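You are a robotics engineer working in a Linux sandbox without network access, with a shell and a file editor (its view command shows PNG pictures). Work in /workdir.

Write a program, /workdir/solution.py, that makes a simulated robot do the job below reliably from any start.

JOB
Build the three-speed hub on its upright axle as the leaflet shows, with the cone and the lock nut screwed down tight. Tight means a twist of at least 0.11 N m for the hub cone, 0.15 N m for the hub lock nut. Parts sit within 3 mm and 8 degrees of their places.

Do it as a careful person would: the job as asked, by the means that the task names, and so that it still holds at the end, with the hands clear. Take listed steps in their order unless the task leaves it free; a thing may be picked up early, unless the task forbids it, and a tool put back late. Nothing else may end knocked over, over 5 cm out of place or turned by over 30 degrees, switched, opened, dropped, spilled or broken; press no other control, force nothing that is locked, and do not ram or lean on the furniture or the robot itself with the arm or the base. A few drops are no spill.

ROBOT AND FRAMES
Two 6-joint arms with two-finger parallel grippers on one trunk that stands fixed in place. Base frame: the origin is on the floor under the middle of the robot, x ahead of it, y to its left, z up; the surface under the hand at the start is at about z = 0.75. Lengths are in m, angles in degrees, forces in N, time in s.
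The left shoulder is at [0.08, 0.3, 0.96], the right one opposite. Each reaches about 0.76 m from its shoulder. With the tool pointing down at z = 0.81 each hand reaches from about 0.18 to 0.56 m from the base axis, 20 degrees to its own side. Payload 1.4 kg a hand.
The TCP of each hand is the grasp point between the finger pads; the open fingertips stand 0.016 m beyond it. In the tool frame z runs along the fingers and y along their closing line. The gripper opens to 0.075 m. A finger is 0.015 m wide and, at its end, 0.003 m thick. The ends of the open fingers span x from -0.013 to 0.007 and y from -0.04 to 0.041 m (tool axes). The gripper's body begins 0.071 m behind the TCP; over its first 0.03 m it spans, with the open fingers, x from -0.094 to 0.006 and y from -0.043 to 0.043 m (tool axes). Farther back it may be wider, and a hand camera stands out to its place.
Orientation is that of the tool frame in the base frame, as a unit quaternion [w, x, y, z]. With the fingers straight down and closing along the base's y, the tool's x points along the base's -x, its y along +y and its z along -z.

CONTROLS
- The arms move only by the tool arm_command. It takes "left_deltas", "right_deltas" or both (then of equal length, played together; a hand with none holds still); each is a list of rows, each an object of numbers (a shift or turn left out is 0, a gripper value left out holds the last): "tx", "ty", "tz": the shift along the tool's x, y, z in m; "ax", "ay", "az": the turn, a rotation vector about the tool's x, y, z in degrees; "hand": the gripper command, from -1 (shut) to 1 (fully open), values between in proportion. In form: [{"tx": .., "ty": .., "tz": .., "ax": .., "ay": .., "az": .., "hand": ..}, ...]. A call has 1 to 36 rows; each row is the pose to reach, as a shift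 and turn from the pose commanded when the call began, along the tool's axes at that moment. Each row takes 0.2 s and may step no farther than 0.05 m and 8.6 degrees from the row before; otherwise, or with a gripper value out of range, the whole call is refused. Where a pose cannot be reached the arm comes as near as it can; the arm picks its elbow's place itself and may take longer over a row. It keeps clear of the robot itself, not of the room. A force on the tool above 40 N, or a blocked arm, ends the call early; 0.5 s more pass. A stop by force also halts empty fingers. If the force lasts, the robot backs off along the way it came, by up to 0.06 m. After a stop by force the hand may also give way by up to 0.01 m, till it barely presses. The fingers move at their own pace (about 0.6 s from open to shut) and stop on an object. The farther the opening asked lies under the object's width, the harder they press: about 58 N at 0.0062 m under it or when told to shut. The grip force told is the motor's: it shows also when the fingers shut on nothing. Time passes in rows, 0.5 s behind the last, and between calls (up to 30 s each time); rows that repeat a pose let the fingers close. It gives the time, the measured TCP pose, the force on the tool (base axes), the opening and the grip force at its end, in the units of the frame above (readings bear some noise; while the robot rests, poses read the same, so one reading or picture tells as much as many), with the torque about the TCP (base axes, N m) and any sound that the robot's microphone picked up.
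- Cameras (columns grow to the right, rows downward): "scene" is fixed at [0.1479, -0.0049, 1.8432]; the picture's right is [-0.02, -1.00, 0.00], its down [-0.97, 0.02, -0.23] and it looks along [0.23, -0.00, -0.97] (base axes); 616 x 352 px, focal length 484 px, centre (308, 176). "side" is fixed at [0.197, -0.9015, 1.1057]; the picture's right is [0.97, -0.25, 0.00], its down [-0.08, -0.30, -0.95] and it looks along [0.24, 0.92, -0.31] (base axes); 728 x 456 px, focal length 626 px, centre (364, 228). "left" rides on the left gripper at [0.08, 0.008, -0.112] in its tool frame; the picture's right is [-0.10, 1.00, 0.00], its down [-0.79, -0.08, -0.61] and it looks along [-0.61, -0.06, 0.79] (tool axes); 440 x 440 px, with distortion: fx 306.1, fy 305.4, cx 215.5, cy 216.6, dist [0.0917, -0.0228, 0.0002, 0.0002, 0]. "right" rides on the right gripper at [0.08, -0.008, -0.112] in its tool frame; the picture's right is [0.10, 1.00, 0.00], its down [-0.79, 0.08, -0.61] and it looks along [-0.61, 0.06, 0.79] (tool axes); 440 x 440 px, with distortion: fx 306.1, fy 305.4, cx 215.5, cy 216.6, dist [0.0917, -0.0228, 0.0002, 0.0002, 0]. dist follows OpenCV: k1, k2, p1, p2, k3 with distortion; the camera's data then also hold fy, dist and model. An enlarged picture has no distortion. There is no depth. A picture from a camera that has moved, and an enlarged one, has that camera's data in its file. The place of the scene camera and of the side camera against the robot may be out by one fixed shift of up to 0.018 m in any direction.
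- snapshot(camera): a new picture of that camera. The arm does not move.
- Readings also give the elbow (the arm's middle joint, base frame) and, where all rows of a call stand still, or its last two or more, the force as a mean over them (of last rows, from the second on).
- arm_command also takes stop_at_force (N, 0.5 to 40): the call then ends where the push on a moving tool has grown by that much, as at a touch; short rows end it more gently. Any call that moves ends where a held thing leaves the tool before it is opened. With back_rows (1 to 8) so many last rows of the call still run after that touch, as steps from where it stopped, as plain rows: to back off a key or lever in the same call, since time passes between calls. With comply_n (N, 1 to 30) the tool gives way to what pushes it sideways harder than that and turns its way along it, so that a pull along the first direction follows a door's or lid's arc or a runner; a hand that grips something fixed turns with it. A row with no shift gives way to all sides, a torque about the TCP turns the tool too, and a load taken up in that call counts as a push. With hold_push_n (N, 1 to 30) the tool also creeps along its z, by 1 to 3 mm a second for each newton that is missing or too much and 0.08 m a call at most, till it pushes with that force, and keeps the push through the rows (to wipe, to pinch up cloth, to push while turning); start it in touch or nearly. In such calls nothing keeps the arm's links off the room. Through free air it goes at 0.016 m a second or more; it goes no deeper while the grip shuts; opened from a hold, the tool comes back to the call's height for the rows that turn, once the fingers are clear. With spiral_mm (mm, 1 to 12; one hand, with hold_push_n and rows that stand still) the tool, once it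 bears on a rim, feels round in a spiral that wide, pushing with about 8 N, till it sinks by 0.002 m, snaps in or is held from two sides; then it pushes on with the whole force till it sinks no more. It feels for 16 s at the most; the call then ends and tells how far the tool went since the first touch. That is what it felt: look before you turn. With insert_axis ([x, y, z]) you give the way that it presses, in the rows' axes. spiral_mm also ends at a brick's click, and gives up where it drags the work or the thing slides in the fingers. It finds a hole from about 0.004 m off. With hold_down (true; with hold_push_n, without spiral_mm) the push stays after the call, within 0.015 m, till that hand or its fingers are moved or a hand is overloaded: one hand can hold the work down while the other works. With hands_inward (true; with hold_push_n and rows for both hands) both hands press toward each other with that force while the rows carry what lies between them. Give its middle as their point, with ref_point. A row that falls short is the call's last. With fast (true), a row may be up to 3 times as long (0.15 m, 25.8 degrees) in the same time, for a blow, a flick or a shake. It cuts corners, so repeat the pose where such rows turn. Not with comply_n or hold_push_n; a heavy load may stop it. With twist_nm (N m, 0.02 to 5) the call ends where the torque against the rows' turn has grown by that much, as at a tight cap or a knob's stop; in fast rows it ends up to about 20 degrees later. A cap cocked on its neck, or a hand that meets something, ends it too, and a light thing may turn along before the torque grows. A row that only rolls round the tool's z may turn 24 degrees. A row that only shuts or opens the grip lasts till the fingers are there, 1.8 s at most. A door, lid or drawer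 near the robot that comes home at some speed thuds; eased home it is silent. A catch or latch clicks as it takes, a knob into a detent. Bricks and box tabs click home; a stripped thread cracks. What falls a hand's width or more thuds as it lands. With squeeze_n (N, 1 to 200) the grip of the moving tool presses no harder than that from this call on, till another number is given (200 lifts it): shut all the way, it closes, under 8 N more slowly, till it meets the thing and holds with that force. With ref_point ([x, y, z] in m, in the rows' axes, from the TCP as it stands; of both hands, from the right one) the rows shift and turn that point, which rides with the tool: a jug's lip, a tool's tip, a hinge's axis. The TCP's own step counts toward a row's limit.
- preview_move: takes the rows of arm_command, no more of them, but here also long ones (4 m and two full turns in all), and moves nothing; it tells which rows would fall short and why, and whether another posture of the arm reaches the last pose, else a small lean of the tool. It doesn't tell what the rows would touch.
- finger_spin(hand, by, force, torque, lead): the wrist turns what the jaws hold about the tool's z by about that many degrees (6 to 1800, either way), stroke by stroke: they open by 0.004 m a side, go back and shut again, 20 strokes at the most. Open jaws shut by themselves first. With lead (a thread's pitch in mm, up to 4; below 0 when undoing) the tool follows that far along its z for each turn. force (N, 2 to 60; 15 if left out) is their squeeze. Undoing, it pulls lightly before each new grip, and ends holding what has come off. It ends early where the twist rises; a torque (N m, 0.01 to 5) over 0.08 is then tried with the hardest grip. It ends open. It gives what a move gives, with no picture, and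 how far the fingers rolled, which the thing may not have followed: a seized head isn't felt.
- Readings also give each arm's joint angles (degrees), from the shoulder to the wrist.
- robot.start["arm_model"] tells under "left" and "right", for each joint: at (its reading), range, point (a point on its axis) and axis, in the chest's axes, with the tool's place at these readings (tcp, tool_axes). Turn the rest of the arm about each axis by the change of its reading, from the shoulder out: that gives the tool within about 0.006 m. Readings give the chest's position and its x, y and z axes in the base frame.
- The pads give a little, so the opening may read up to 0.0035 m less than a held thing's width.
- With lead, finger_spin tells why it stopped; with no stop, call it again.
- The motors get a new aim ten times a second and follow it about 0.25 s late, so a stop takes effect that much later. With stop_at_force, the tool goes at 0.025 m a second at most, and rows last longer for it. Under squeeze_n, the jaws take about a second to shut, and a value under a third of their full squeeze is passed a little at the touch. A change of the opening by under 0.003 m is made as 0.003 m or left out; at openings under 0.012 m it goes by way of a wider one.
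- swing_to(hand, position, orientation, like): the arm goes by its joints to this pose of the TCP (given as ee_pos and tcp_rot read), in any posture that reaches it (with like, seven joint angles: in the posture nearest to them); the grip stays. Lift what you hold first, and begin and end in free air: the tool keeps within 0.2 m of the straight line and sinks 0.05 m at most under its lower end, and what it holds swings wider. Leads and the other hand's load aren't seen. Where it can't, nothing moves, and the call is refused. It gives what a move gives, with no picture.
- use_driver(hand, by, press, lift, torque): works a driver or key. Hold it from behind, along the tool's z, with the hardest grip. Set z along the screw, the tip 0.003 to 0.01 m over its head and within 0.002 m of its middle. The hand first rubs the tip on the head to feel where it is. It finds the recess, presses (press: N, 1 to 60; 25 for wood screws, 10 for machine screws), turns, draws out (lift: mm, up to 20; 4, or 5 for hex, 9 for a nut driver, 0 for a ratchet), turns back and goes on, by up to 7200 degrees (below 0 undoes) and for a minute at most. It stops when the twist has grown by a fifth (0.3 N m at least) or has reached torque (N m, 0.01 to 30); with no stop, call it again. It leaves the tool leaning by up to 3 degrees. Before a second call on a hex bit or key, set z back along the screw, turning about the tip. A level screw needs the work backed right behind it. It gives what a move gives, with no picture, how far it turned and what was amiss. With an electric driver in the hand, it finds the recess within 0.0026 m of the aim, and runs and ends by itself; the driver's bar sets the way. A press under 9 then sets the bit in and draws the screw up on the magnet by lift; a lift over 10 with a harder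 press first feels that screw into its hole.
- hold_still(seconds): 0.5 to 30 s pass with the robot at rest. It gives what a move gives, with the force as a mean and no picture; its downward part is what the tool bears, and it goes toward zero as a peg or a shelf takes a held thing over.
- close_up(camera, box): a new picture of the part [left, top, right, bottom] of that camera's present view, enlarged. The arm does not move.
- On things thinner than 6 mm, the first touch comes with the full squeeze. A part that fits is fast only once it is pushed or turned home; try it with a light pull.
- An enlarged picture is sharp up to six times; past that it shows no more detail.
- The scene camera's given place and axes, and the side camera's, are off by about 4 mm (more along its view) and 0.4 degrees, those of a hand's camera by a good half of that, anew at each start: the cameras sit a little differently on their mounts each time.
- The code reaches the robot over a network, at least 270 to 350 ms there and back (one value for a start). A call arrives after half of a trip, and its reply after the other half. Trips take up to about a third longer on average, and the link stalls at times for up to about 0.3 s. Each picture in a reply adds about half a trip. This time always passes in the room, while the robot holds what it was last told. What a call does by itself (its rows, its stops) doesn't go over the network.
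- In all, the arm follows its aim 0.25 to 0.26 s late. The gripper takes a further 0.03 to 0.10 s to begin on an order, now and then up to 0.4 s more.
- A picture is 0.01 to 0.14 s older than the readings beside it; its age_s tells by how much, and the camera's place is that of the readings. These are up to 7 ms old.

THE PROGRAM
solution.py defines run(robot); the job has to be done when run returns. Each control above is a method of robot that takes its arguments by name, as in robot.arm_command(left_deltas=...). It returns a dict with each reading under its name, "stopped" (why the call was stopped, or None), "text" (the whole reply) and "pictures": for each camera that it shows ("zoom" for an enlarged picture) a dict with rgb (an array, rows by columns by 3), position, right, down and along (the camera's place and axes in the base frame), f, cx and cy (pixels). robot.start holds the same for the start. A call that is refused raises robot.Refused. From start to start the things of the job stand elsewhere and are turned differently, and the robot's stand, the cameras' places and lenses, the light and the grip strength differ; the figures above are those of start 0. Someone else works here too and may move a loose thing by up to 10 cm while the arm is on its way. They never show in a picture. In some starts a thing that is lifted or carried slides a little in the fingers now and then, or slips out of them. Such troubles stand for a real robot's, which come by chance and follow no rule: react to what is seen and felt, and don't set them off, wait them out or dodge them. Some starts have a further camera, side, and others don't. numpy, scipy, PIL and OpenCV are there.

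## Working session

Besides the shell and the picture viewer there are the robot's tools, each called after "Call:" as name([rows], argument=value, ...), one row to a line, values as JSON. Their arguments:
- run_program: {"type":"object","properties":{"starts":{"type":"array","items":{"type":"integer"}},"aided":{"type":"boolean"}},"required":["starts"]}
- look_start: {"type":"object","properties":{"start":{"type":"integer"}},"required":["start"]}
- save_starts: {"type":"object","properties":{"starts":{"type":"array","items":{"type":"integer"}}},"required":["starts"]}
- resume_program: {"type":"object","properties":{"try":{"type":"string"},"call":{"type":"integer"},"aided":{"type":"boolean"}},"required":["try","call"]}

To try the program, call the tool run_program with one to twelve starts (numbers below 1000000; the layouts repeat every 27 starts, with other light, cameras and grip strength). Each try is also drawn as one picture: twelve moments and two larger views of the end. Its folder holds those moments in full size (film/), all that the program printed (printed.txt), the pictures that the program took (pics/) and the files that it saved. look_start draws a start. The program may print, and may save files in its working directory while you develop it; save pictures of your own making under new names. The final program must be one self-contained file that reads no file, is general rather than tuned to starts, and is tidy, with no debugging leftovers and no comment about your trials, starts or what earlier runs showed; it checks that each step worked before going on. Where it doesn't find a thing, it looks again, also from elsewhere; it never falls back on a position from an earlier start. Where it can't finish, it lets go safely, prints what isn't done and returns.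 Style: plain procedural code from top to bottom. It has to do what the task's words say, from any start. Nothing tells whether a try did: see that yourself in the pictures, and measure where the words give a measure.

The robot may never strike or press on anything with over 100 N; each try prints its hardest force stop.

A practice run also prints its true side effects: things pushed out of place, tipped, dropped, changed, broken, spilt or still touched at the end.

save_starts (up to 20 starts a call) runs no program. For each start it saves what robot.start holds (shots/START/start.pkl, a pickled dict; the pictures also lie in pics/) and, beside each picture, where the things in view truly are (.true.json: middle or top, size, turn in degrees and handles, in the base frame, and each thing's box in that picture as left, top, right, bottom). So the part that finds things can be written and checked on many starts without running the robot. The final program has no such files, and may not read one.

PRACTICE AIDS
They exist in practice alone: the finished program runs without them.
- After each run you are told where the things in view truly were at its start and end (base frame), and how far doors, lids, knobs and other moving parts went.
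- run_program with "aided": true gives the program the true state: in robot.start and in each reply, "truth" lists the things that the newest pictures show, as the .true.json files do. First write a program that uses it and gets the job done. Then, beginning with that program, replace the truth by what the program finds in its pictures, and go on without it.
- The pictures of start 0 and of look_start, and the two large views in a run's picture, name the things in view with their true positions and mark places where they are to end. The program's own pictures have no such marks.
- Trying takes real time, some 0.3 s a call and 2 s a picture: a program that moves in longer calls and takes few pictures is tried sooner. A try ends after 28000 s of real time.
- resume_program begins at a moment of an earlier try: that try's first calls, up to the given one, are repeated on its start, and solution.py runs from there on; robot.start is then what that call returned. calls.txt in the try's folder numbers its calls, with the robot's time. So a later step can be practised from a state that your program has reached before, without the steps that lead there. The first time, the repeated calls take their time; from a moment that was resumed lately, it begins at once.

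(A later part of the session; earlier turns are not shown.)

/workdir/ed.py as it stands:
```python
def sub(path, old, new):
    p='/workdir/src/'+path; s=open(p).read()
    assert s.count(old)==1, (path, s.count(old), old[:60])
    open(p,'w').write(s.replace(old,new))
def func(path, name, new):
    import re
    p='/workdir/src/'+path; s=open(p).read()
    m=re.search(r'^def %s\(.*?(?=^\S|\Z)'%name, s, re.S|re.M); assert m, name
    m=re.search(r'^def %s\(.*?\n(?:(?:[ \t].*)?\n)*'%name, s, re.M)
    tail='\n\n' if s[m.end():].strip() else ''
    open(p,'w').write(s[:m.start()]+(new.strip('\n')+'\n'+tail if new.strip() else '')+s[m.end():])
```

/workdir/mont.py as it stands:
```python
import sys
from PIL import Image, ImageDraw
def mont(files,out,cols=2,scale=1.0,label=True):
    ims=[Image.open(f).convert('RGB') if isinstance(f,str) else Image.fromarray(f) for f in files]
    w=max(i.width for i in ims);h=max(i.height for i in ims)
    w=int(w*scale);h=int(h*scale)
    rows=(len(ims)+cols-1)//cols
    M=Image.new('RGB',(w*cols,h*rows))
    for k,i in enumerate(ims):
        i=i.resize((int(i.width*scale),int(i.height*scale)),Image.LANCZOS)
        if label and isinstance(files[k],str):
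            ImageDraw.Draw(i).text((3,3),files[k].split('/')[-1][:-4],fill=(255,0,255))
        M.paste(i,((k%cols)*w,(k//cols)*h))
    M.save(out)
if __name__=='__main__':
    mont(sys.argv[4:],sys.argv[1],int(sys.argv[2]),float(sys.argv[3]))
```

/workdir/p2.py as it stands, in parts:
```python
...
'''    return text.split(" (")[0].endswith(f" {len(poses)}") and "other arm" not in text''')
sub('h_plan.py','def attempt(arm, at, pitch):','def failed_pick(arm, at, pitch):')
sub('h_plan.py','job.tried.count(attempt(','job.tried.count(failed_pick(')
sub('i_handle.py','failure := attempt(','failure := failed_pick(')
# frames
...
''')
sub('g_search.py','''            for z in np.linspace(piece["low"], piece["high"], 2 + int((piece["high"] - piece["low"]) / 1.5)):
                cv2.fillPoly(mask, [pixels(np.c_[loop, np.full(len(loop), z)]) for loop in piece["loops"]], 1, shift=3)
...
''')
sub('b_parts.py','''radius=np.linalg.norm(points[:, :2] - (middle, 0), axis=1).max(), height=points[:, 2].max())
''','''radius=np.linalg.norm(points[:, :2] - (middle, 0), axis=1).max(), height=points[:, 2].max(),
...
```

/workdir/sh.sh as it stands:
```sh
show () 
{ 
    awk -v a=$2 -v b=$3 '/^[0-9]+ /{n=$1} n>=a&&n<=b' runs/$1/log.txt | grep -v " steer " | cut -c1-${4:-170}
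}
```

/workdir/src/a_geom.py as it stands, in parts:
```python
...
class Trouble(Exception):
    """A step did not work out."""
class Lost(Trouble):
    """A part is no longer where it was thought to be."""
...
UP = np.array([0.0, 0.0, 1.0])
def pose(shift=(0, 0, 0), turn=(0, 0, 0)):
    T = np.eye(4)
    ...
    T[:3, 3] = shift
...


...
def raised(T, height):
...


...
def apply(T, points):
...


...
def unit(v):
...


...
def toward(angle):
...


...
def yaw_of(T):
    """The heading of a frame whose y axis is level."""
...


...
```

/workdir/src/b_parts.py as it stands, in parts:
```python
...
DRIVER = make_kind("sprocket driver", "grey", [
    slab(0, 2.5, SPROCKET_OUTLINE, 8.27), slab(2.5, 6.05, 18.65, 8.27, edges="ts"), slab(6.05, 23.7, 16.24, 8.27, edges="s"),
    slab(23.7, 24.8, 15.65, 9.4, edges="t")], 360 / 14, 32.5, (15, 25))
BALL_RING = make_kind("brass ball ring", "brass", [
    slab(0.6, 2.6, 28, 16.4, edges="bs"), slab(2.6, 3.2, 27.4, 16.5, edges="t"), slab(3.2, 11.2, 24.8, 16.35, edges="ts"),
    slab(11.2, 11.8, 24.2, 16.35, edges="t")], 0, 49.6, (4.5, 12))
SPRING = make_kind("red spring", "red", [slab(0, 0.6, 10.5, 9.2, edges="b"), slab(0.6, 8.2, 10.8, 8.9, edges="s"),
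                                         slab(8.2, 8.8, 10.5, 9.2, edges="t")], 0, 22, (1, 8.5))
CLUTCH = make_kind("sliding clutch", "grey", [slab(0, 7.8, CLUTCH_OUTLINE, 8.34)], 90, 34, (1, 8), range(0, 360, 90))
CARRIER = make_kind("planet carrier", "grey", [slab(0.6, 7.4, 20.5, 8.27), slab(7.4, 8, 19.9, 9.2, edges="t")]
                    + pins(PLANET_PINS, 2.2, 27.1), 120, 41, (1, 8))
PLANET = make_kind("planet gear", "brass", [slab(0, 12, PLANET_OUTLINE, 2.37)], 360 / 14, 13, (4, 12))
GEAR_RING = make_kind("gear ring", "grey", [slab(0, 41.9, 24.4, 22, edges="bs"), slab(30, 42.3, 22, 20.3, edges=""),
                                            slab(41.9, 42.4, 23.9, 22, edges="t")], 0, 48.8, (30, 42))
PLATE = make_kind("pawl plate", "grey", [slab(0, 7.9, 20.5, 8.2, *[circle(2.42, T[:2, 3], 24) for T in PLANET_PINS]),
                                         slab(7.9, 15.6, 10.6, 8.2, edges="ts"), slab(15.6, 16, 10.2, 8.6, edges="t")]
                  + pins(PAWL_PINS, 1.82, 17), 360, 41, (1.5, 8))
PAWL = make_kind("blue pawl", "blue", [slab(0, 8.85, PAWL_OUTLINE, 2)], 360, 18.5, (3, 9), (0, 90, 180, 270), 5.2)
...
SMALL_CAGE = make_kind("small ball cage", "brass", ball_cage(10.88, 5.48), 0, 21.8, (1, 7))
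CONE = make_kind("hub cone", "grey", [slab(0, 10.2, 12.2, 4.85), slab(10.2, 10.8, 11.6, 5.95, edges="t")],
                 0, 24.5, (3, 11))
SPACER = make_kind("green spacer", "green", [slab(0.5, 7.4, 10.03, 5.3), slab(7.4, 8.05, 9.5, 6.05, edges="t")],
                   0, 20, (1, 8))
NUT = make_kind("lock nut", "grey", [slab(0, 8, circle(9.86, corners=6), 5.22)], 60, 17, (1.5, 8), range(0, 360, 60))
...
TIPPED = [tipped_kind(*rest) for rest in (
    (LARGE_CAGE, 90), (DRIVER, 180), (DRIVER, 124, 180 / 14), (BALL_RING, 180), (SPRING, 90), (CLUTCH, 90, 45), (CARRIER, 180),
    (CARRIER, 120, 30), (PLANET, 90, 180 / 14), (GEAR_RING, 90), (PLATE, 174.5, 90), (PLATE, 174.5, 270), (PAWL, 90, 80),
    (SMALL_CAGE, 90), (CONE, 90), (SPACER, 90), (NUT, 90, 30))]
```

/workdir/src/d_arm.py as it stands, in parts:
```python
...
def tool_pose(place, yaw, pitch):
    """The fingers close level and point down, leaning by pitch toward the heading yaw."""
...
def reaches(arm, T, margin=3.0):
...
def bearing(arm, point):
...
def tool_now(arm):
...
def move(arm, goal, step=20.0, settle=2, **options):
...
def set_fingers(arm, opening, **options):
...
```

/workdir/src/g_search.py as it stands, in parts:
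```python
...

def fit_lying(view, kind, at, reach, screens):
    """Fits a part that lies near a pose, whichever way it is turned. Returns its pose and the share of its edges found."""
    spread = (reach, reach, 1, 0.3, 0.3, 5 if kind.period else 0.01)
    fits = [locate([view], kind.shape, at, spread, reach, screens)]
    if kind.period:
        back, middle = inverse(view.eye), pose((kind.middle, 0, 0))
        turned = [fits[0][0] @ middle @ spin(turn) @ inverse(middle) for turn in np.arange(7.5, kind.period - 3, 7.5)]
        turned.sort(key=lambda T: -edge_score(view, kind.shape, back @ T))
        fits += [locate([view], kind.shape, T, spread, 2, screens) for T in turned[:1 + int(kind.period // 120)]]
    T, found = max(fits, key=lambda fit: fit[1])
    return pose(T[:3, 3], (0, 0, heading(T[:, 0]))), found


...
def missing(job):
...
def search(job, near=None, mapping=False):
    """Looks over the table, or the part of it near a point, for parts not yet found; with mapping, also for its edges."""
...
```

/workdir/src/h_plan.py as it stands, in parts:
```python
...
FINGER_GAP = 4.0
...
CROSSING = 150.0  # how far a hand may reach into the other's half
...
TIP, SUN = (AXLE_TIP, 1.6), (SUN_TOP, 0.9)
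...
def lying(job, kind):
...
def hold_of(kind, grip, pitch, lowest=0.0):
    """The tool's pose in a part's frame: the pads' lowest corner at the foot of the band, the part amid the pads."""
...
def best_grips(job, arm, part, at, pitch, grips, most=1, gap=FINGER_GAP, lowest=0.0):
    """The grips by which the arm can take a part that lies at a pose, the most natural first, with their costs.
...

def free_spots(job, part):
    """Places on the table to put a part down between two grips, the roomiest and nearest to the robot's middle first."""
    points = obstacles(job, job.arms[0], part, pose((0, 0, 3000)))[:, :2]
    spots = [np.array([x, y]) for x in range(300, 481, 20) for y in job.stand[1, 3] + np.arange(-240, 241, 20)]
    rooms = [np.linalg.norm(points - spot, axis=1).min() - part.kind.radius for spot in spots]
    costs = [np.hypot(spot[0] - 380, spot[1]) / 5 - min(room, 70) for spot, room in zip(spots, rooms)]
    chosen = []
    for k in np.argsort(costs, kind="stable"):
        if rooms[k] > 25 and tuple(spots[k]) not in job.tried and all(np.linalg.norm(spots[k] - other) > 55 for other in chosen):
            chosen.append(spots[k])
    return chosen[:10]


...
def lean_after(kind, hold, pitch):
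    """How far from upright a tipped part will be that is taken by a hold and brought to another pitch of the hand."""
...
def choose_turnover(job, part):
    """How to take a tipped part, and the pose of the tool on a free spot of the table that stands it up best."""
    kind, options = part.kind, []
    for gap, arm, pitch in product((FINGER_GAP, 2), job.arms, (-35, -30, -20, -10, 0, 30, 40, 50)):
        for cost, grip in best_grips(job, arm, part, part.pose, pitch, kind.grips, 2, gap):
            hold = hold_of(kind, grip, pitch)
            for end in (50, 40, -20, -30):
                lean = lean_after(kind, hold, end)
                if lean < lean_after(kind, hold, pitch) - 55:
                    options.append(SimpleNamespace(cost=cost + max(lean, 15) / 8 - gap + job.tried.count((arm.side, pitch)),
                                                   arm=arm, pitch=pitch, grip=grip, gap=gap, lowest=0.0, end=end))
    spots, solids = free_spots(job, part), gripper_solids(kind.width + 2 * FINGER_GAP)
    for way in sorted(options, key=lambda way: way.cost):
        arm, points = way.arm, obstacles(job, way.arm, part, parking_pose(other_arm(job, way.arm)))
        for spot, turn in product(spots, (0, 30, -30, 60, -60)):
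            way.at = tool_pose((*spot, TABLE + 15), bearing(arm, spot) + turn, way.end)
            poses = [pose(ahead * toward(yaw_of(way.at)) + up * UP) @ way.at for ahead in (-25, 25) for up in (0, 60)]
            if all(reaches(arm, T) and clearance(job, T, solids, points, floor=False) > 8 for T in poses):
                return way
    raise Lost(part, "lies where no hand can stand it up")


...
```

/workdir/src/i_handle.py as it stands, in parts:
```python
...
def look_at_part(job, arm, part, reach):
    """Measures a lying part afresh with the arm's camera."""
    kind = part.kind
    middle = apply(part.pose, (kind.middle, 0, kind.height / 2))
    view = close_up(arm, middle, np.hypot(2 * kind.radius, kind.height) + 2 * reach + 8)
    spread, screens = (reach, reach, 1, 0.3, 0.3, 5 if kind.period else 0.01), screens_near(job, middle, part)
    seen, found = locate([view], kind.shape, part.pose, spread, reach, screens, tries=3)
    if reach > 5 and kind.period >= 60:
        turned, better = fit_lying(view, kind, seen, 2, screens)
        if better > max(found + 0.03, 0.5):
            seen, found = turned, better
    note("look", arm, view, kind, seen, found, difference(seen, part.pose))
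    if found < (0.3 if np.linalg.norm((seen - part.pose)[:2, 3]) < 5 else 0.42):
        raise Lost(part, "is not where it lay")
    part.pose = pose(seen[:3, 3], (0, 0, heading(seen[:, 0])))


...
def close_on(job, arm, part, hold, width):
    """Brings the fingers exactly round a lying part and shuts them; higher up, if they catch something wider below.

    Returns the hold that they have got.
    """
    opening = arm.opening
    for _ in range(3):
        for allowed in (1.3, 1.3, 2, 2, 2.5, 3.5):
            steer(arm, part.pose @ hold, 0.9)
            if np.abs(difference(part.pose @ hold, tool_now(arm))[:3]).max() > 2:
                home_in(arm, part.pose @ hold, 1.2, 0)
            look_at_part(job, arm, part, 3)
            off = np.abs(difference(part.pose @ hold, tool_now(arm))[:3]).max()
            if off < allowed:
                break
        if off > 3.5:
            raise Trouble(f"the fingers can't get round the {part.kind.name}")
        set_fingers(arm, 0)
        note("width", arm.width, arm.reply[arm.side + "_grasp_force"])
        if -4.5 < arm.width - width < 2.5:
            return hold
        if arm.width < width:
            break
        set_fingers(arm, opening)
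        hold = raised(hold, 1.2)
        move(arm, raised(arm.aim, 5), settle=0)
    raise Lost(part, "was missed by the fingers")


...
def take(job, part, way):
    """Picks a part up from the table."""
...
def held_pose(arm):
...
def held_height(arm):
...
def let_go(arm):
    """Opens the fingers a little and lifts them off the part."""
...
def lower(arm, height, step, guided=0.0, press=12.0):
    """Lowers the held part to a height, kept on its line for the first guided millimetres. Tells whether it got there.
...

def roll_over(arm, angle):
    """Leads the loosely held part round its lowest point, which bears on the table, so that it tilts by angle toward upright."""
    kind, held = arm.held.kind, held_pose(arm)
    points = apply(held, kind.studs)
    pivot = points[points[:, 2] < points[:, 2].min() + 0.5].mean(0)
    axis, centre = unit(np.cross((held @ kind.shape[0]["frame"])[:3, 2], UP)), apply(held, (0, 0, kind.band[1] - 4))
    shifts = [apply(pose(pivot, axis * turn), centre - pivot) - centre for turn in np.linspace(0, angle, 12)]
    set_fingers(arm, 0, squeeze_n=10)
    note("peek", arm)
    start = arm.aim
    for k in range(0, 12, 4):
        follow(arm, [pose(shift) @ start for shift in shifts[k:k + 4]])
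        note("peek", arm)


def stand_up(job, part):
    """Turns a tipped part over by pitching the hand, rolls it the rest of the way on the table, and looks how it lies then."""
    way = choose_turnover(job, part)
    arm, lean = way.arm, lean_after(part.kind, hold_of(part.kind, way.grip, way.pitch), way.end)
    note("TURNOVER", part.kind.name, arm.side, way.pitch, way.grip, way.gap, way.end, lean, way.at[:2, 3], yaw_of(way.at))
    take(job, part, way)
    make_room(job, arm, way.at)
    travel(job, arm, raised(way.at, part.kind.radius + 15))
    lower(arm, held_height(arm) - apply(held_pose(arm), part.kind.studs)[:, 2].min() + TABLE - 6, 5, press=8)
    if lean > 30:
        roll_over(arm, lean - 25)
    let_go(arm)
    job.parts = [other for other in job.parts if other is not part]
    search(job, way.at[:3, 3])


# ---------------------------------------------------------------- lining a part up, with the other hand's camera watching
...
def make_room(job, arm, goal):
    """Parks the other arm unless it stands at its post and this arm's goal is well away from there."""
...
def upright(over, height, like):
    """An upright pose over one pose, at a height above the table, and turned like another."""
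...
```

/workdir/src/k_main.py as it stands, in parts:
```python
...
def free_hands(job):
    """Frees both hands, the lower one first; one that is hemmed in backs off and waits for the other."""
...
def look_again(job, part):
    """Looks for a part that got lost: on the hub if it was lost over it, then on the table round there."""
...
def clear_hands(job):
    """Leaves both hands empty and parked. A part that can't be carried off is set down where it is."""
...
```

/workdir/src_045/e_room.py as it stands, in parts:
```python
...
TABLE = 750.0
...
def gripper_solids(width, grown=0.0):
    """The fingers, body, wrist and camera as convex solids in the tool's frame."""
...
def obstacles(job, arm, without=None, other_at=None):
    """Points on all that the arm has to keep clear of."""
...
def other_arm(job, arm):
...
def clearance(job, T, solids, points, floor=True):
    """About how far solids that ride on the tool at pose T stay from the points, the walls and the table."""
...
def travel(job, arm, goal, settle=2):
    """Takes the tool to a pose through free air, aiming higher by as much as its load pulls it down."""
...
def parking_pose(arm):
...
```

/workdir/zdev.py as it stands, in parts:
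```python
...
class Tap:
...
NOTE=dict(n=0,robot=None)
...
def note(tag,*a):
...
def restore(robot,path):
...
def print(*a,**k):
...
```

View /workdir/m.png

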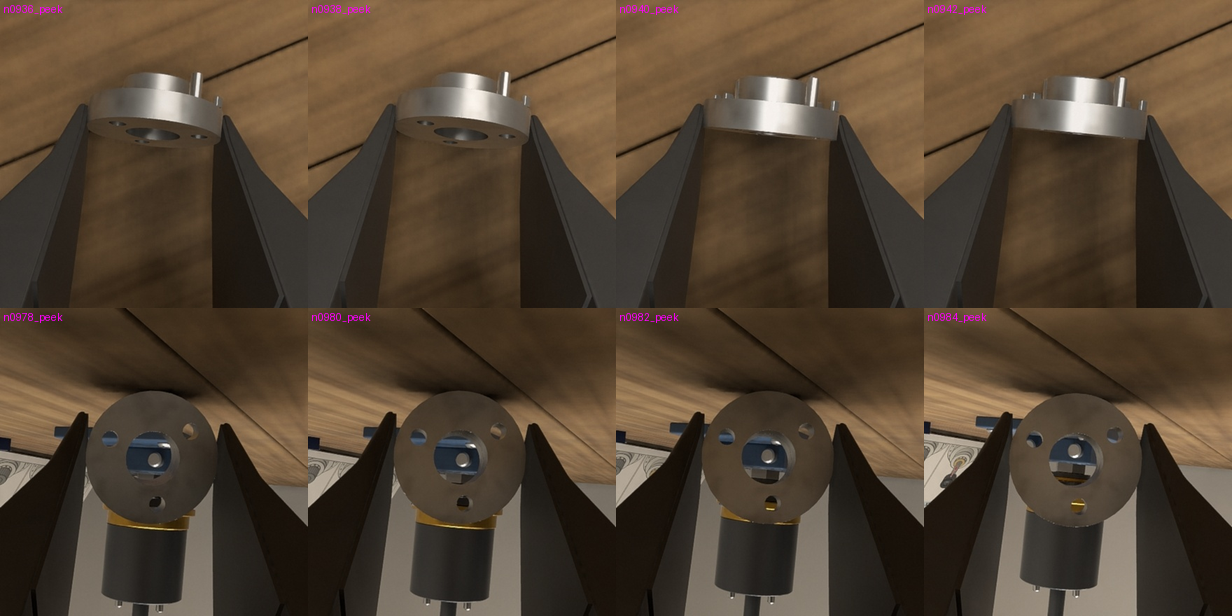

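```bash
cd /workdir; python3 - <<'E'
from ed import *
func('i_handle.py','roll_over','''
def roll_over(arm, lean):
    """Drags the loosely held part, which leans so far and bears on the table, over its rim till it tilts toward upright."""
    kind = arm.held.kind
    ahead = -unit((held_pose(arm) @ kind.shape[0]["frame"])[:3, 2] * (1, 1, 0))
    goal = tool_now(arm)[:3, 3] @ ahead + kind.width / 2 * (0.8 - np.cos(np.radians(lean)))
    set_fingers(arm, 0, squeeze_n=6)
    for _ in range(12):
        if tool_now(arm)[:3, 3] @ ahead < goal:
            move(arm, pose(5 * ahead + UP * (tool_now(arm)[2, 3] - 9 - arm.aim[2, 3])) @ arm.aim, settle=0)
            note("peek", arm)
''')
sub('i_handle.py','''    if lean > 30:
        roll_over(arm, lean - 25)''','''    if lean > 35:
        roll_over(arm, lean)''')
sub('b_parts.py','''(GEAR_RING, 90), (PLATE, 174.5, 90), (PLATE, 174.5, 270), (PAWL, 90, 80),
    (SMALL_CAGE, 90),''','''(GEAR_RING, 90), (PLATE, 90, 90), (PLATE, 174.5, 90), (PLATE, 174.5, 270),
    (PAWL, 90, 80), (SMALL_CAGE, 90),''')
E
./mk.sh zdev.py x14.py
```

```text
(no output)
```

Call:
resume_program(try="045_start420", call=910)

```text
start 420: the program ran to its end; ended at 1644 s after 176 calls; force stops 0; side effects: none; picture: runs/048_start420/film.png
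truly, at the start (base frame, m): large hub ball cage middle [0.401, 0.252, 0.753], turned 78.0 degrees; sprocket driver middle [0.525, 0.262, 0.762], turned -45.0 degrees; brass ball ring middle [0.482, 0.412, 0.756], turned -78.0 degrees; red clutch spring middle [0.557, -0.055, 0.754], turned -97.0 degrees; sliding clutch middle [0.441, 0.189, 0.754], turned 161.0 degrees; planet carrier middle [0.26, 0.028, 0.764], turned -176.0 degrees; toothed gear ring middle [0.435, -0.161, 0.771], turned -44.0 degrees; pawl plate middle [0.417, -0.236, 0.759], turned -72.0 degrees; hub shell middle [0.262, -0.071, 0.792], turned 85.0 degrees; small hub ball cage middle [0.494, 0.141, 0.753], turned 75.0 degrees; green axle spacer middle [0.314, 0.073, 0.754], turned 107.0 degrees; planet gear middle [0.348, -0.089, 0.756], turned 98.0 degrees; planet gear middle [0.389, 0.136, 0.756], turned -5.0 degrees; blue pawl middle [0.497, -0.236, 0.755], turned -5.0 degrees; blue pawl middle [0.568, 0.046, 0.755], turned 31.0 degrees; hub cone middle [0.659, -0.344, 0.755], turned 129.0 degrees
truly, at the end (base frame, m): sprocket driver middle [0.445, 0.045, 0.793], turned -53.0 degrees; brass ball ring middle [0.445, 0.045, 0.795], turned -105.0 degrees; planet carrier middle [0.445, 0.045, 0.836], turned 107.0 degrees; toothed gear ring middle [0.446, 0.046, 0.822], turned -41.0 degrees; pawl plate middle [0.445, 0.045, 0.851], turned -133.0 degrees; hub shell middle [0.262, -0.071, 0.792], turned 85.0 degrees; small hub ball cage middle [0.494, 0.141, 0.753], turned 75.0 degrees; green axle spacer middle [0.314, 0.073, 0.754], turned 107.0 degrees; planet gear middle [0.431, 0.041, 0.837], turned 45.0 degrees; planet gear middle [0.455, 0.035, 0.837], turned -43.0 degrees;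 planet gear middle [0.448, 0.059, 0.837], turned -161.0 degrees; blue pawl middle [0.497, -0.236, 0.755], turned -5.0 degrees; blue pawl middle [0.568, 0.046, 0.755], turned 31.0 degrees; hub cone middle [0.659, -0.344, 0.755], turned 129.0 degrees; hub lock nut middle [0.612, -0.26, 0.754], turned -39.0 degrees
```

```bash
cd /workdir; d=$(ls -d runs/* | tail -1); grep -E "TURNOVER|peek|Trouble|FOUND|CHECK|WAY" $d/log.txt | cut -c1-130 | head -24; cd $d; python3 ../../mont.py ../../m.png 4 0.6 $(ls *peek.jpg | head -8)
```

```text
904 1393 FOUND tipped pawl plate [535.23 -4.62] 96.79 0.73
904 1393 TURNOVER tipped pawl plate right 50 310 4.0 -30 103.5 [380. -106.26] -28.82
933 1443 peek [381.4 -108.4 781.5] [384.3 -108.7 772.6] 40.6 8.8 [-4.0, 0.2, -1.0]
935 1445 peek [383.1 -109. 781.4] [388.7 -111.2 772.5] 40.6 7.6 [-4.4, 0.0, 2.7]
937 1446 peek [387.4 -111.3 780.9] [393. -113.7 772.4] 40.6 7.8 [-5.2, -0.9, 2.9]
939 1448 peek [390.9 -113.3 780.6] [397.4 -116.2 771.9] 40.6 7.8 [-4.8, -1.1, 2.5]
941 1450 peek [396. -115.7 780.8] [401.7 -118.6 771.6] 40.6 8.6 [-5.1, 0.3, 3.1]
943 1451 peek [401.9 -118.2 780.7] [406.1 -121.1 771.8] 40.6 8.0 [-6.3, -0.9, 1.8]
951 1461 FOUND tipped pawl plate [355.22 -93.31] -45.32 0.75
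955 1461 TURNOVER tipped pawl plate right -35 20 4.0 50 89.83 [380. -106.26] 61.18
981 1507 peek [383.3 -104.3 772.3] [377.5 -110.6 764.] 40.8 7.8 [-2.2, -3.8, 7.9]
983 1509 peek [382.7 -108. 772.4] [375. -114.9 763.3] 40.8 7.6 [1.1, 2.2, 3.9]
985 1511 peek [381.7 -110.6 772.4] [372.5 -119.2 763.4] 40.8 7.6 [1.4, 2.0, -0.9]
987 1512 peek [379.7 -115.7 772.5] [370. -123.5 763.4] 40.8 7.8 [1.4, 1.6, -0.1]
989 1514 peek [377.5 -120.6 771.5] [367.4 -127.9 763.5] 40.8 7.9 [1.4, 1.5, 1.4]
997 1524 FOUND pawl plate [366.27 -126.46] 174.14 0.58
997 1524 WAY pawl plate left 30 120 4.0 -14.47 2.11
CHECKPOINT 11 call 1063 t 1633.1
```

View /workdir/m.png

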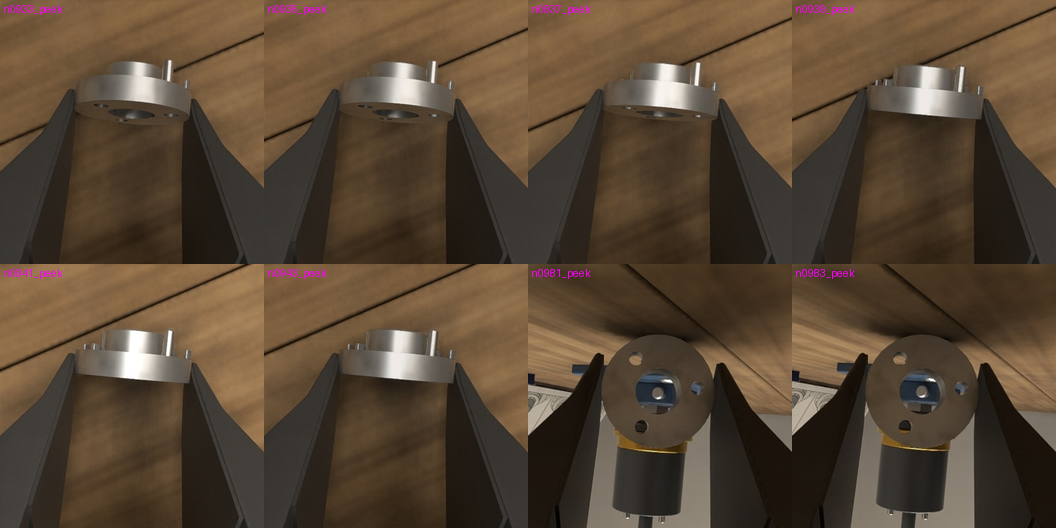

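```bash
cd /workdir; python3 - <<'E'
from ed import *
func('i_handle.py','roll_over','''
def roll_over(arm, ahead):
    """Drags the loosely held part over its rim, which bears on the table, till the hand sinks as the part tilts."""
    set_fingers(arm, 0, squeeze_n=6)
    low = tool_now(arm)[2, 3] - 0.15 * arm.held.kind.width
    for _ in range(9):
        if tool_now(arm)[2, 3] > low:
            move(arm, pose(5 * ahead + UP * (tool_now(arm)[2, 3] - 15 - arm.aim[2, 3])) @ arm.aim, settle=0)
            note("+", tool_now(arm)[:3, 3].round(1))
    note("lower", low)
''')
sub('i_handle.py','''        roll_over(arm, lean)''','''        roll_over(arm, toward(yaw_of(way.at)) * np.sign(way.pitch - way.end))''')
sub('h_plan.py','for end in (50, 40, -20, -30):','for end in (50, 40, -20, -30, -35):')
sub('h_plan.py','for ahead in (-25, 25)','for ahead in (-30, 30)')
E
cat > x15.py <<'E'
RESUME=('045_start324',0); TODO=[(NUT,0),(PAWL,0),(PLANET,0),(SPACER,0),(CONE,0),(SMALL_CAGE,0),(CLUTCH,0),(GEAR_RING,0),(CARRIER,0),(CARRIER,1),(BALL_RING,1),(DRIVER,1),(PLATE,0),(SPRING,0)]
def tip(job,part,roll):
    kind=part.kind; opts=[]
    for arm,pitch in product(job.arms,(-35,-30,-20,50)):
        opts+=[SimpleNamespace(cost=c+(pitch+35)/5*(pitch<0),arm=arm,pitch=pitch,grip=g,gap=4,lowest=0.0) for c,g in best_grips(job,arm,part,part.pose,pitch,(90,270) if kind is PAWL else kind.grips,1)]
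    if not opts: raise Trouble('no pick')
    way=min(opts,key=lambda w:w.cost); arm=way.arm; end=50 if way.pitch<0 else -35
    points=obstacles(job,arm,part,parking_pose(other_arm(job,arm)))
    for spot,turn in product(free_spots(job,part),(0,30,-30,60,-60)):
        at=tool_pose((*spot,TABLE+15),bearing(arm,spot)+turn,end)
        if all(reaches(arm,T) and clearance(job,T,gripper_solids(kind.width+8),points,floor=False)>8 for T in [pose(a*toward(yaw_of(at))+u*UP)@at for a in (-30,30) for u in (0,60)]): break
    else: raise Trouble('no spot')
    take(job,part,way); make_room(job,arm,at); travel(job,arm,raised(at,kind.radius+25))
    if kind in (NUT,SPACER,CONE,SMALL_CAGE,SPRING,CLUTCH,PLATE): move(arm,tool_pose(arm.aim[:3,3],yaw_of(at),end+np.sign(end)*4))
    lower(arm,held_height(arm)-apply(held_pose(arm),kind.studs)[:,2].min()+TABLE-6,5,press=8)
    if roll: roll_over(arm,toward(yaw_of(at))*np.sign(way.pitch-end))
    let_go(arm); job.parts=[p for p in job.parts if p is not part]; search(job,at[:3,3])
def run(robot):
    cv2.setNumThreads(1)
    robot=Tap(robot); NOTE['robot']=robot; t0=time.time()
    try:
        job=restore(robot,'/workdir/runs/%s/cp_%d.pkl'%RESUME)
        for kind,roll in TODO:
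            job.tried=[]; print('== TIP',kind.name,roll,robot.n)
            try: tip(job,lying(job,kind)[0],roll)
            except (Trouble,IndexError) as e: print('== tip failed',e); free_hands(job); search(job)
            for _ in range(4):
                tipped=[p for p in job.parts if p.kind.proper]
                if not tipped: break
                try: stand_up(job,tipped[0])
                except Trouble as e:
                    print('Trouble',e); free_hands(job)
                    if isinstance(e,Lost): job.parts=[p for p in job.parts if p is not e.part]; look_again(job,e.part)
            print('== RESULT',[p.kind.name for p in job.parts if p.kind.proper],'missing',[k.name for k in missing(job)])
            job.parts=[p for p in job.parts if not p.kind.proper]
        clear_hands(job)
    except Exception: print(traceback.format_exc()[-1200:])
E
./mk.sh zdev.py x15.py; grep "CHECKPOINT 0" runs/045_start324/log.txt
```

```text
CHECKPOINT 0 call 110 t 163.3
```

Call:
resume_program(try="045_start324", call=110)

```text
start 324: the program ran to its end; ended at 877 s after 453 calls; force stops 0; side effects: none; picture: runs/049_start324/film.png
truly, at the start (base frame, m): large hub ball cage middle [0.436, -0.236, 0.753], turned 66.0 degrees; sprocket driver middle [0.301, 0.285, 0.762], turned -131.0 degrees; brass ball ring middle [0.556, 0.297, 0.756], turned 57.0 degrees; red clutch spring middle [0.268, 0.03, 0.754], turned 122.0 degrees; sliding clutch middle [0.412, 0.287, 0.754], turned 44.0 degrees; planet carrier middle [0.233, -0.069, 0.764], turned 62.0 degrees; toothed gear ring middle [0.235, -0.295, 0.771], turned -39.0 degrees; pawl plate middle [0.338, -0.043, 0.759], turned -170.0 degrees; hub shell middle [0.467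, -0.361, 0.792], turned -130.0 degrees; small hub ball cage middle [0.38, -0.239, 0.753], turned 103.0 degrees; green axle spacer middle [0.386, -0.397, 0.754], turned 79.0 degrees; planet gear middle [0.323, 0.028, 0.756], turned 55.0 degrees; planet gear middle [0.461, -0.018, 0.756], turned 50.0 degrees; planet gear middle [0.501, 0.117, 0.756], turned 83.0 degrees; blue pawl middle [0.289, -0.393, 0.755], turned 96.0 degrees; blue pawl middle [0.289, -0.09, 0.755], turned 168.0 degrees
truly, at the end (base frame, m): large hub ball cage middle [0.436, -0.236, 0.753], turned 66.0 degrees; sprocket driver middle [0.452, 0.176, 0.77], turned -84.0 degrees; brass ball ring middle [0.556, 0.297, 0.756], turned 57.0 degrees; red clutch spring middle [0.268, 0.03, 0.754], turned 122.0 degrees; sliding clutch middle [0.318, 0.162, 0.754], turned 41.0 degrees; planet carrier middle [0.233, -0.069, 0.764], turned 62.0 degrees; toothed gear ring middle [0.32, -0.175, 0.771], turned -59.0 degrees; pawl plate middle [0.338, -0.043, 0.759], turned -170.0 degrees; hub shell middle [0.467, -0.361, 0.792], turned -130.0 degrees; small hub ball cage middle [0.38, -0.239, 0.753], turned 103.0 degrees; green axle spacer middle [0.386, -0.397, 0.754], turned 79.0 degrees; planet gear middle [0.323, 0.028, 0.756], turned 55.0 degrees; planet gear middle [0.461, -0.018, 0.756], turned 50.0 degrees; planet gear middle [0.501, 0.117, 0.756], turned 83.0 degrees; blue pawl middle [0.314, 0.12, 0.755], turned -173.0 degrees; blue pawl middle [0.289, -0.09, 0.755], turned 168.0 degrees
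```

```bash
cd /workdir; d=$(ls -d runs/* | tail -1); grep -E "TURNOVER|Trouble|FOUND|==|Error|call .*stopped" $d/log.txt | cut -c1-110 | sed 's/\[.*\] //'
```

```text
== TIP lock nut 0 110
148 220 FOUND lock nut -17.88 0.62
== RESULT missing []
== TIP blue pawl 0 148
178 270 FOUND tipped blue pawl 34.15 0.81
178 270 TURNOVER tipped blue pawl left 40 0 4.0 -35 15.0 26.6
237 366 FOUND blue pawl -75.52 0.76
== RESULT missing []
== TIP planet gear 0 237
== tip failed no spot
== RESULT missing []
== TIP green spacer 0 239
== tip failed no spot
== RESULT missing []
== TIP hub cone 0 239
== tip failed no spot
== RESULT missing []
== TIP small ball cage 0 239
== tip failed no spot
== RESULT missing []
== TIP sliding clutch 0 239
274 420 FOUND sliding clutch 131.18 0.62
== RESULT missing []
== TIP gear ring 0 274
310 474 FOUND tipped gear ring -124.71 0.75
310 474 TURNOVER tipped gear ring right 50 180 4.0 -30 10.0 -3.71
337 518 FOUND gear ring 0.0 0.66
== RESULT missing []
== TIP planet carrier 0 337
== tip failed no spot
== RESULT missing []
== TIP planet carrier 1 346
== tip failed no spot
== RESULT missing []
== TIP brass ball ring 1 353
== tip failed no spot
== RESULT missing []
== TIP sprocket driver 1 353
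== RESULT missing ['sprocket driver']
== TIP pawl plate 0 396
== tip failed no spot
== RESULT missing ['sprocket driver']
== TIP red spring 0 442
== tip failed no spot
487 742 FOUND tipped sprocket driver 163.56 0.46
487 742 TURNOVER tipped sprocket driver left 50 180 4.0 -20 54.0 42.8
Trouble the tipped sprocket driver was missed by the fingers
== RESULT missing ['sprocket driver']
```

```bash
cd /workdir; . ./sh.sh; show 049_start324 375 396 150 | grep -v "scan\|preview" | head -14;  show 049_start324 487 510 150 | grep -v "scan\|preview" | head; cd runs/049_start324; python3 ../../mont.py ../../m.png 4 0.8 $(ls n038*_identify*.jpg | head -1) $(ls n0487_identify*.jpg | head -1) $(ls n049*_look.jpg | head -2)
```

```text
381 565 lower 24.42 [-1.5 0.6 63.2 0.] [-1.1 0.2 58.9 2.3] [-1. 0.5 54.7 1.] [-1.4 0.9 48.7 2.2] [-1.6 0.7 43.7 1.8] [-0.9 0.2 38.8 1.7] [-1.3 0.5 34.
383 568 lower 777.52 [418.1 189.7 770.]
389 575 identify tipped sprocket driver 0.30 | pawl plate 0.15 |
392 580 identify tipped sprocket driver 0.31 | sliding clutch 0.15 |
== RESULT [] missing ['sprocket driver']
== TIP pawl plate 0 396
487 742 identify tipped sprocket driver 0.46 | lock nut 0.14 |
487 742 FOUND tipped sprocket driver [456.42 179.22] 163.56 0.46
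487 742 identify 
487 742 TURNOVER tipped sprocket driver left 50 180 4.0 -20 54.0 [420. 188.52] 42.8
490 751 look left tipped sprocket driver 0.36 [0.81 0.28 -2.31 0.49 0.31 0.24]
495 758 look left tipped sprocket driver 0.39 [-1.25 -2.03 1.52 0.28 -0.12 -0.8]
499 762 look left tipped sprocket driver 0.44 [0.53 0.7 0.48 1.35 -0.36 0.75]
500 764 width 57.6 57.7
Trouble the tipped sprocket driver was missed by the fingers
508 775 identify tipped sprocket driver 0.30 | sliding clutch 0.17 |
```

View /workdir/m.png

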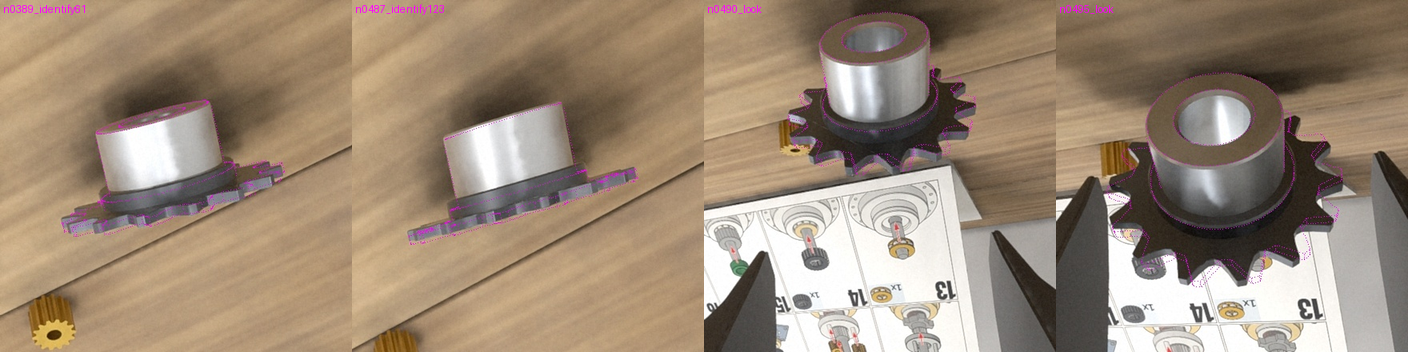

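```bash
cd /workdir; python3 - <<'E'
from ed import *
sub('g_search.py','''def fit_lying(view, kind, at, reach, screens):''','''def lying_spread(kind, reach):
    """How far the pose of a part on the table may be out. It is less sure how a tipped one has come to rest."""
    height, tilt = (2, 3) if kind.proper else (1, 0.3)
    return reach, reach, height, tilt, tilt, 5 if kind.period else 0.01


def fit_lying(view, kind, at, reach, screens):''')
sub('g_search.py','spread = (reach, reach, 1, 0.3, 0.3, 5 if kind.period else 0.01)','spread = lying_spread(kind, reach)')
sub('i_handle.py','spread, screens = (reach, reach, 1, 0.3, 0.3, 5 if kind.period else 0.01), screens_near','spread, screens = lying_spread(kind, reach), screens_near')
sub('i_handle.py','''        if -4.5 < arm.width - width < 2.5:''','''        if (-7 if part.kind.proper else -4.5) < arm.width - width < 2.5:''')
sub('b_parts.py','(DRIVER, 124, 180 / 14)','(DRIVER, 122)')
sub('h_plan.py','''def free_spots(job, part):
    """Places''','''def free_spots(job, part, width=240, most=10):
    """Places''')
sub('h_plan.py','np.arange(-240, 241, 20)]','np.arange(-width, width + 1, 20)]')
sub('h_plan.py','''        if rooms[k] > 25 and tuple(spots[k]) not in job.tried and all(np.linalg.norm(spots[k] - other) > 55 for other in chosen):
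            chosen.append(spots[k])
    return chosen[:10]''','''        if rooms[k] > 25 and tuple(spots[k]) not in job.tried and all(np.linalg.norm(spots[k] - other) > 55 for other in chosen):
            chosen.append(spots[k])
    return chosen[:most]''')
func('h_plan.py','choose_turnover','''
def turnover_spot(job, part, way):
    """The tool's pose for setting a part down at the pitch way.end, with room to roll it on; or None."""
    arm, solids = way.arm, gripper_solids(part.kind.width + 2 * FINGER_GAP)
    points, roll = obstacles(job, arm, part, parking_pose(other_arm(job, arm))), 30 * way.roll
    for spot, turn in product(free_spots(job, part, 380, 40), (0, 30, -30, 60, -60, 90, -90)):
        at = tool_pose((*spot, TABLE + 15), bearing(arm, spot) + turn, way.end)
        poses = [pose(ahead * toward(yaw_of(at)) + up * UP) @ at for ahead, up in ((0, 0), (roll, 0), (0, 60))]
        if arm.outward * spot[1] > -CROSSING and all(clearance(job, T, solids, points, floor=False) > 6 for T in poses):
            if all(reaches(arm, T) for T in poses):
                return at
    return None


def choose_turnover(job, part):
    """How to take a tipped part, to what pitch to bring the hand, which way to roll the part then if at all, and where."""
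    kind, ways = part.kind, []
    for gap, arm, pitch in product((FINGER_GAP, 2), job.arms, (-35, -30, -20, -10, 0, 30, 40, 50)):
        for cost, grip in best_grips(job, arm, part, part.pose, pitch, kind.grips, 2, gap):
            hold = hold_of(kind, grip, pitch)
            for end in (50, 40, -20, -30, -35):
                lean = lean_after(kind, hold, end)
                if lean < lean_after(kind, hold, pitch) - 55:
                    ways.append(SimpleNamespace(cost=cost + max(lean, 15) / 8 - gap + job.tried.count((arm.side, pitch)), arm=arm,
                                                pitch=pitch, grip=grip, gap=gap, lowest=0.0, end=end,
                                                roll=np.sign(pitch - end) * (lean > 35)))
    for way in sorted(ways, key=lambda way: way.cost)[:20]:
        way.at = turnover_spot(job, part, way)
        if way.at is not None:
            return way
    raise Lost(part, "lies where no hand can stand it up")
''')
func('i_handle.py','stand_up','''
def stand_up(job, part):
    """Turns a tipped part over by pitching the hand, rolls it the rest of the way on the table, and looks how it lies then."""
    way = choose_turnover(job, part)
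    arm = way.arm
    note("TURNOVER", part.kind.name, arm.side, way.pitch, way.grip, way.gap, way.end, way.roll, way.at[:2, 3], yaw_of(way.at))
    take(job, part, way)
    make_room(job, arm, way.at)
    travel(job, arm, raised(way.at, part.kind.radius + 15))
    lower(arm, held_pose(arm)[2, 3] - apply(held_pose(arm), part.kind.studs)[:, 2].min() - 6, 5, press=8)
    if way.roll:
        roll_over(arm, way.roll * toward(yaw_of(way.at)))
    let_go(arm)
    job.parts = [other for other in job.parts if other is not part]
    search(job, way.at[:3, 3])
''')
s=open('x15.py').read()
a=s.index("    way=min(opts"); b=s.index("    take(job,part,way); make_room")
s=s[:a]+"""    for way in sorted(opts,key=lambda w:w.cost):
        arm=way.arm; end=way.end=50 if way.pitch<0 else -35; way.roll=roll*np.sign(way.pitch-end); at=turnover_spot(job,part,way)
        if at is not None: break
    else: raise Trouble('no spot')
"""+s[b:]
s=s.replace("TODO=[(NUT,0),(PAWL,0),(PLANET,0),(SPACER,0),(CONE,0),(SMALL_CAGE,0),(CLUTCH,0),(GEAR_RING,0),(CARRIER,0),(CARRIER,1),(BALL_RING,1),(DRIVER,1),(PLATE,0),(SPRING,0)]","TODO=[(PLANET,0),(SPACER,0),(CONE,0),(SMALL_CAGE,0),(CARRIER,0),(CARRIER,1),(BALL_RING,1),(DRIVER,1),(PLATE,1),(NUT,0),(CONE,1),(GEAR_RING,1)]")
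open('x15.py','w').write(s)
E
./mk.sh zdev.py x15.py
```

```text
(no output)
```

Call:
resume_program(try="045_start324", call=110)

```text
start 324: the program ran to its end; ended at 1612 s after 924 calls; force stops 0; side effects: none; picture: runs/050_start324/film.png
truly, at the start (base frame, m): large hub ball cage middle [0.436, -0.236, 0.753], turned 66.0 degrees; sprocket driver middle [0.301, 0.285, 0.762], turned -131.0 degrees; brass ball ring middle [0.556, 0.297, 0.756], turned 57.0 degrees; red clutch spring middle [0.268, 0.03, 0.754], turned 122.0 degrees; sliding clutch middle [0.412, 0.287, 0.754], turned 44.0 degrees; planet carrier middle [0.233, -0.069, 0.764], turned 62.0 degrees; toothed gear ring middle [0.235, -0.295, 0.771], turned -39.0 degrees; pawl plate middle [0.338, -0.043, 0.759], turned -170.0 degrees; hub shell middle [0.467, -0.361, 0.792], turned -130.0 degrees; small hub ball cage middle [0.38, -0.239, 0.753], turned 103.0 degrees; green axle spacer middle [0.386, -0.397, 0.754], turned 79.0 degrees; planet gear middle [0.323, 0.028, 0.756], turned 55.0 degrees; planet gear middle [0.461, -0.018, 0.756], turned 50.0 degrees; planet gear middle [0.501, 0.117, 0.756], turned 83.0 degrees; blue pawl middle [0.289, -0.393, 0.755], turned 96.0 degrees; blue pawl middle [0.289, -0.09, 0.755], turned 168.0 degrees
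truly, at the end (base frame, m): large hub ball cage middle [0.436, -0.236, 0.753], turned 66.0 degrees; sprocket driver middle [0.37, 0.277, 0.762], turned 115.0 degrees; brass ball ring middle [0.379, 0.162, 0.761], turned 58.0 degrees; red clutch spring middle [0.268, 0.03, 0.754], turned 122.0 degrees; sliding clutch middle [0.414, 0.287, 0.754], turned 47.0 degrees; planet carrier middle [0.348, 0.183, 0.764], turned -176.0 degrees; toothed gear ring middle [0.557, -0.107, 0.774], turned 31.0 degrees; pawl plate middle [0.481, 0.039, 0.759], turned 147.0 degrees; hub shell middle [0.494, -0.377, 0.792], turned -129.0 degrees; small hub ball cage middle [0.323, -0.272, 0.753], turned -148.0 degrees; green axle spacer middle [0.339, 0.088, 0.754], turned -110.0 degrees; planet gear middle [0.323, 0.028, 0.756], turned 55.0 degrees; planet gear middle [0.3, 0.128, 0.756], turned 64.0 degrees; planet gear middle [0.501, 0.117, 0.756], turned 83.0 degrees; blue pawl middle [0.289, -0.393, 0.755], turned 96.0 degrees; blue pawl middle [0.289, -0.09, 0.755], turned 168.0 degrees
```

```bash
cd /workdir; d=$(ls -d runs/* | tail -1); grep -E "TURNOVER|Trouble|FOUND|==|Error|call .*stopped" $d/log.txt | cut -c1-110 | sed 's/\[.*\] //'
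```

```text
== TIP planet gear 0 110
146 214 FOUND tipped planet gear 58.03 0.64
146 214 TURNOVER tipped planet gear right 40 0 4.0 -35 0 -29.26
176 267 FOUND planet gear 3.5 0.68
== RESULT missing []
== TIP green spacer 0 176
206 318 FOUND green spacer 0.0 0.73
== RESULT missing []
== TIP hub cone 0 206
245 380 FOUND tipped hub cone 47.16 0.47
245 380 TURNOVER tipped hub cone left -35 0 4.0 50 0 -0.43
281 432 FOUND hub cone -0.0 0.57
== RESULT missing []
== TIP small ball cage 0 281
== RESULT missing ['small ball cage']
== TIP planet carrier 0 319
349 535 FOUND tipped planet carrier 104.45 0.67
350 535 FOUND small ball cage 0.0 0.7
350 535 TURNOVER tipped planet carrier right -35 0 4.0 50 0 98.03
384 594 FOUND planet carrier -170.79 0.64
== RESULT missing []
== TIP planet carrier 1 384
== RESULT missing ['planet carrier']
== TIP brass ball ring 1 431
== RESULT missing ['brass ball ring', 'planet carrier']
== TIP sprocket driver 1 482
== RESULT missing ['sprocket driver', 'brass ball ring', 'planet carrier']
== TIP pawl plate 1 525
   stopped=stopped in row 1 (right hand): the arm was blocked (forearm on something out
   stopped=stopped in row 1 (right hand): the arm was blocked (forearm on something out
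   stopped=stopped in row 1 (right hand): the arm was blocked (forearm on something out
575 877 FOUND tipped pawl plate -17.77 0.51
579 892 TURNOVER tipped pawl plate right -35 0 4.0 50 0 98.03
617 953 FOUND pawl plate 147.33 0.68
621 964 FOUND tipped sprocket driver 109.83 0.63
622 964 FOUND planet carrier 59.25 0.55
622 964 TURNOVER tipped sprocket driver left 50 180 4.0 -35 1 23.59
   stopped=None ['left hand out of reach, approached as far as the arm can: row 6 (row 
666 1043 FOUND sprocket driver 24.6 0.63
== RESULT missing ['brass ball ring']
== TIP lock nut 0 672
711 1112 FOUND tipped lock nut -127.5 0.76
713 1117 TURNOVER tipped lock nut right 40 180 4.0 -35 0 116.29
741 1166 FOUND lock nut 26.08 0.66
== RESULT missing ['brass ball ring']
== TIP hub cone 1 745
787 1231 FOUND tipped hub cone 65.24 0.54
790 1238 FOUND tipped brass ball ring 0.71 0.7
801 1263 TURNOVER tipped hub cone left -35 0 4.0 50 0 2.0
833 1310 FOUND hub cone -0.0 0.6
849 1334 TURNOVER tipped brass ball ring left -30 340 4.0 50 -1 -22.33
Trouble the tipped brass ball ring does not sit right in the fingers
887 1382 TURNOVER tipped brass ball ring left -35 330 4.0 50 -1 -22.33
   stopped=stopped in row 1 (left hand): the held thing left the tool; the commanded po
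Trouble the tipped brass ball ring slipped out of the fingers
921 1432 FOUND planet carrier 63.64 0.45
== RESULT missing ['brass ball ring']
== TIP gear ring 1 985
== RESULT missing ['brass ball ring', 'gear ring']
```

```bash
cd /workdir; . ./sh.sh; show 050_start324 545 570 210 | grep -v "scan\|preview" | head -8; grep "identify .\+\|FOUND" runs/050_start324/log.txt | awk '$1>415 && $1<525 || $1>615 && $1<625|| $1>915 && $1<925|| $1>1010' | cut -c1-100; cd runs/050_start324; f(){ ls n0$1_identify*.jpg | head -1; }; ls n04[2-9]*identify* n05[0-2]*identify* | cut -c1-5 | uniq | tr '\n' ' '
```

```text
545 834 width 39.9 58.2
547 835 hand right pawl plate 0.72 [0.34 0.3 0.53 0.2 -0.26 -0.15]
557 853 lower 14.47 [-0.5 0.3 48.6 1.3] [-0.2 0.2 44.5 0.1] [-0.2 0.3 40.6 0.3] [-0.3 0. 35.8 0.2] [-0.3 -0.1 30.4 0.7] [-1. 0. 25.3 0.1] [-1.3 0.7 23.1 4.7] [-1.6 1.9 23.2 4.5]
   [call 561 arm_command] stopped=stopped in row 1 (right hand): the arm was blocked (forearm on something outside); the commanded pose is now the measured one []
   [call 563 arm_command] stopped=stopped in row 1 (right hand): the arm was blocked (forearm on something outside); the commanded pose is now the measured one []
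   [call 564 arm_command] stopped=stopped in row 1 (right hand): the arm was blocked (forearm on something outside); the commanded pose is now the measured one []
567 865 lower 774.67 [300.5 -191.5 778.8] [303. -194.2 778.4] [304.6 -195. 780.3] [309.8 -197.1 777.4] [310.9 -197.1 778.9] [316.7 -199.8 776.7] [319.6 -201.7 775.3] [323.2 -204.6 775.6] [326.3 -208. 775.7]
426 660 identify tipped planet carrier 0.15 | tipped planet carrier 0.14 |
429 665 identify tipped planet carrier 0.14 | tipped planet carrier 0.10 |
475 730 identify tipped brass ball ring 0.31 | brass ball ring 0.19 |
478 735 identify tipped brass ball ring 0.33 | lock nut 0.21 |
514 785 identify tipped brass ball ring 0.30 | tipped planet carrier 0.26 |
515 785 identify tipped sprocket driver 0.37 | tipped planet carrier 0.16 |
518 794 identify tipped brass ball ring 0.31 | tipped planet carrier 0.21 |
519 794 identify tipped sprocket driver 0.35 | tipped planet carrier 0.14 |
617 953 identify pawl plate 0.68 | tipped pawl plate 0.61 |
617 953 FOUND pawl plate [479.5 41.51] 147.33 0.68
620 964 identify lock nut 0.32 | tipped brass ball ring 0.24 |
621 964 identify tipped sprocket driver 0.63 | planet carrier 0.55 |
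621 964 FOUND tipped sprocket driver [391.56 145.29] 109.83 0.63
621 964 identify planet carrier 0.55 | tipped planet carrier 0.49 |
622 964 identify tipped planet carrier 0.29 | tipped brass ball ring 0.20 |
622 964 FOUND planet carrier [346.53 189.8] 59.25 0.55
921 1432 identify planet carrier 0.45 | tipped planet carrier 0.32 |
921 1432 FOUND planet carrier [345.05 187.61] 63.64 0.45
921 1432 identify brass ball ring 0.29 | tipped brass ball ring 0.29 |
922 1432 identify brass ball ring 0.25 | tipped brass ball ring 0.25 |
1024 1593 identify lock nut 0.22 | hub cone 0.14 |
1027 1598 identify tipped gear ring 0.12 | pawl plate 0.11 |
1028 1598 identify lock nut 0.22 | hub cone 0.15 |
1029 1598 identify sliding clutch 0.16 | hub cone 0.11 |
1032 1606 identify tipped gear ring 0.14 | lock nut 0.12 |
n0426 n0429 n0475 n0478 n0514 n0515 n0518 n0519 
```

```bash
cd /workdir/runs/050_start324; f(){ ls n$1_identify*.jpg | head -1; }; python3 ../../mont.py ../../m.png 4 0.75 $(f 0426) $(f 0475) $(f 0515) $(f 0921) $(ls n08[5-8]*_hand.jpg | head -1) $(f 0922) $(f 1027) $(f 1032)
```

```text
(no output)
```

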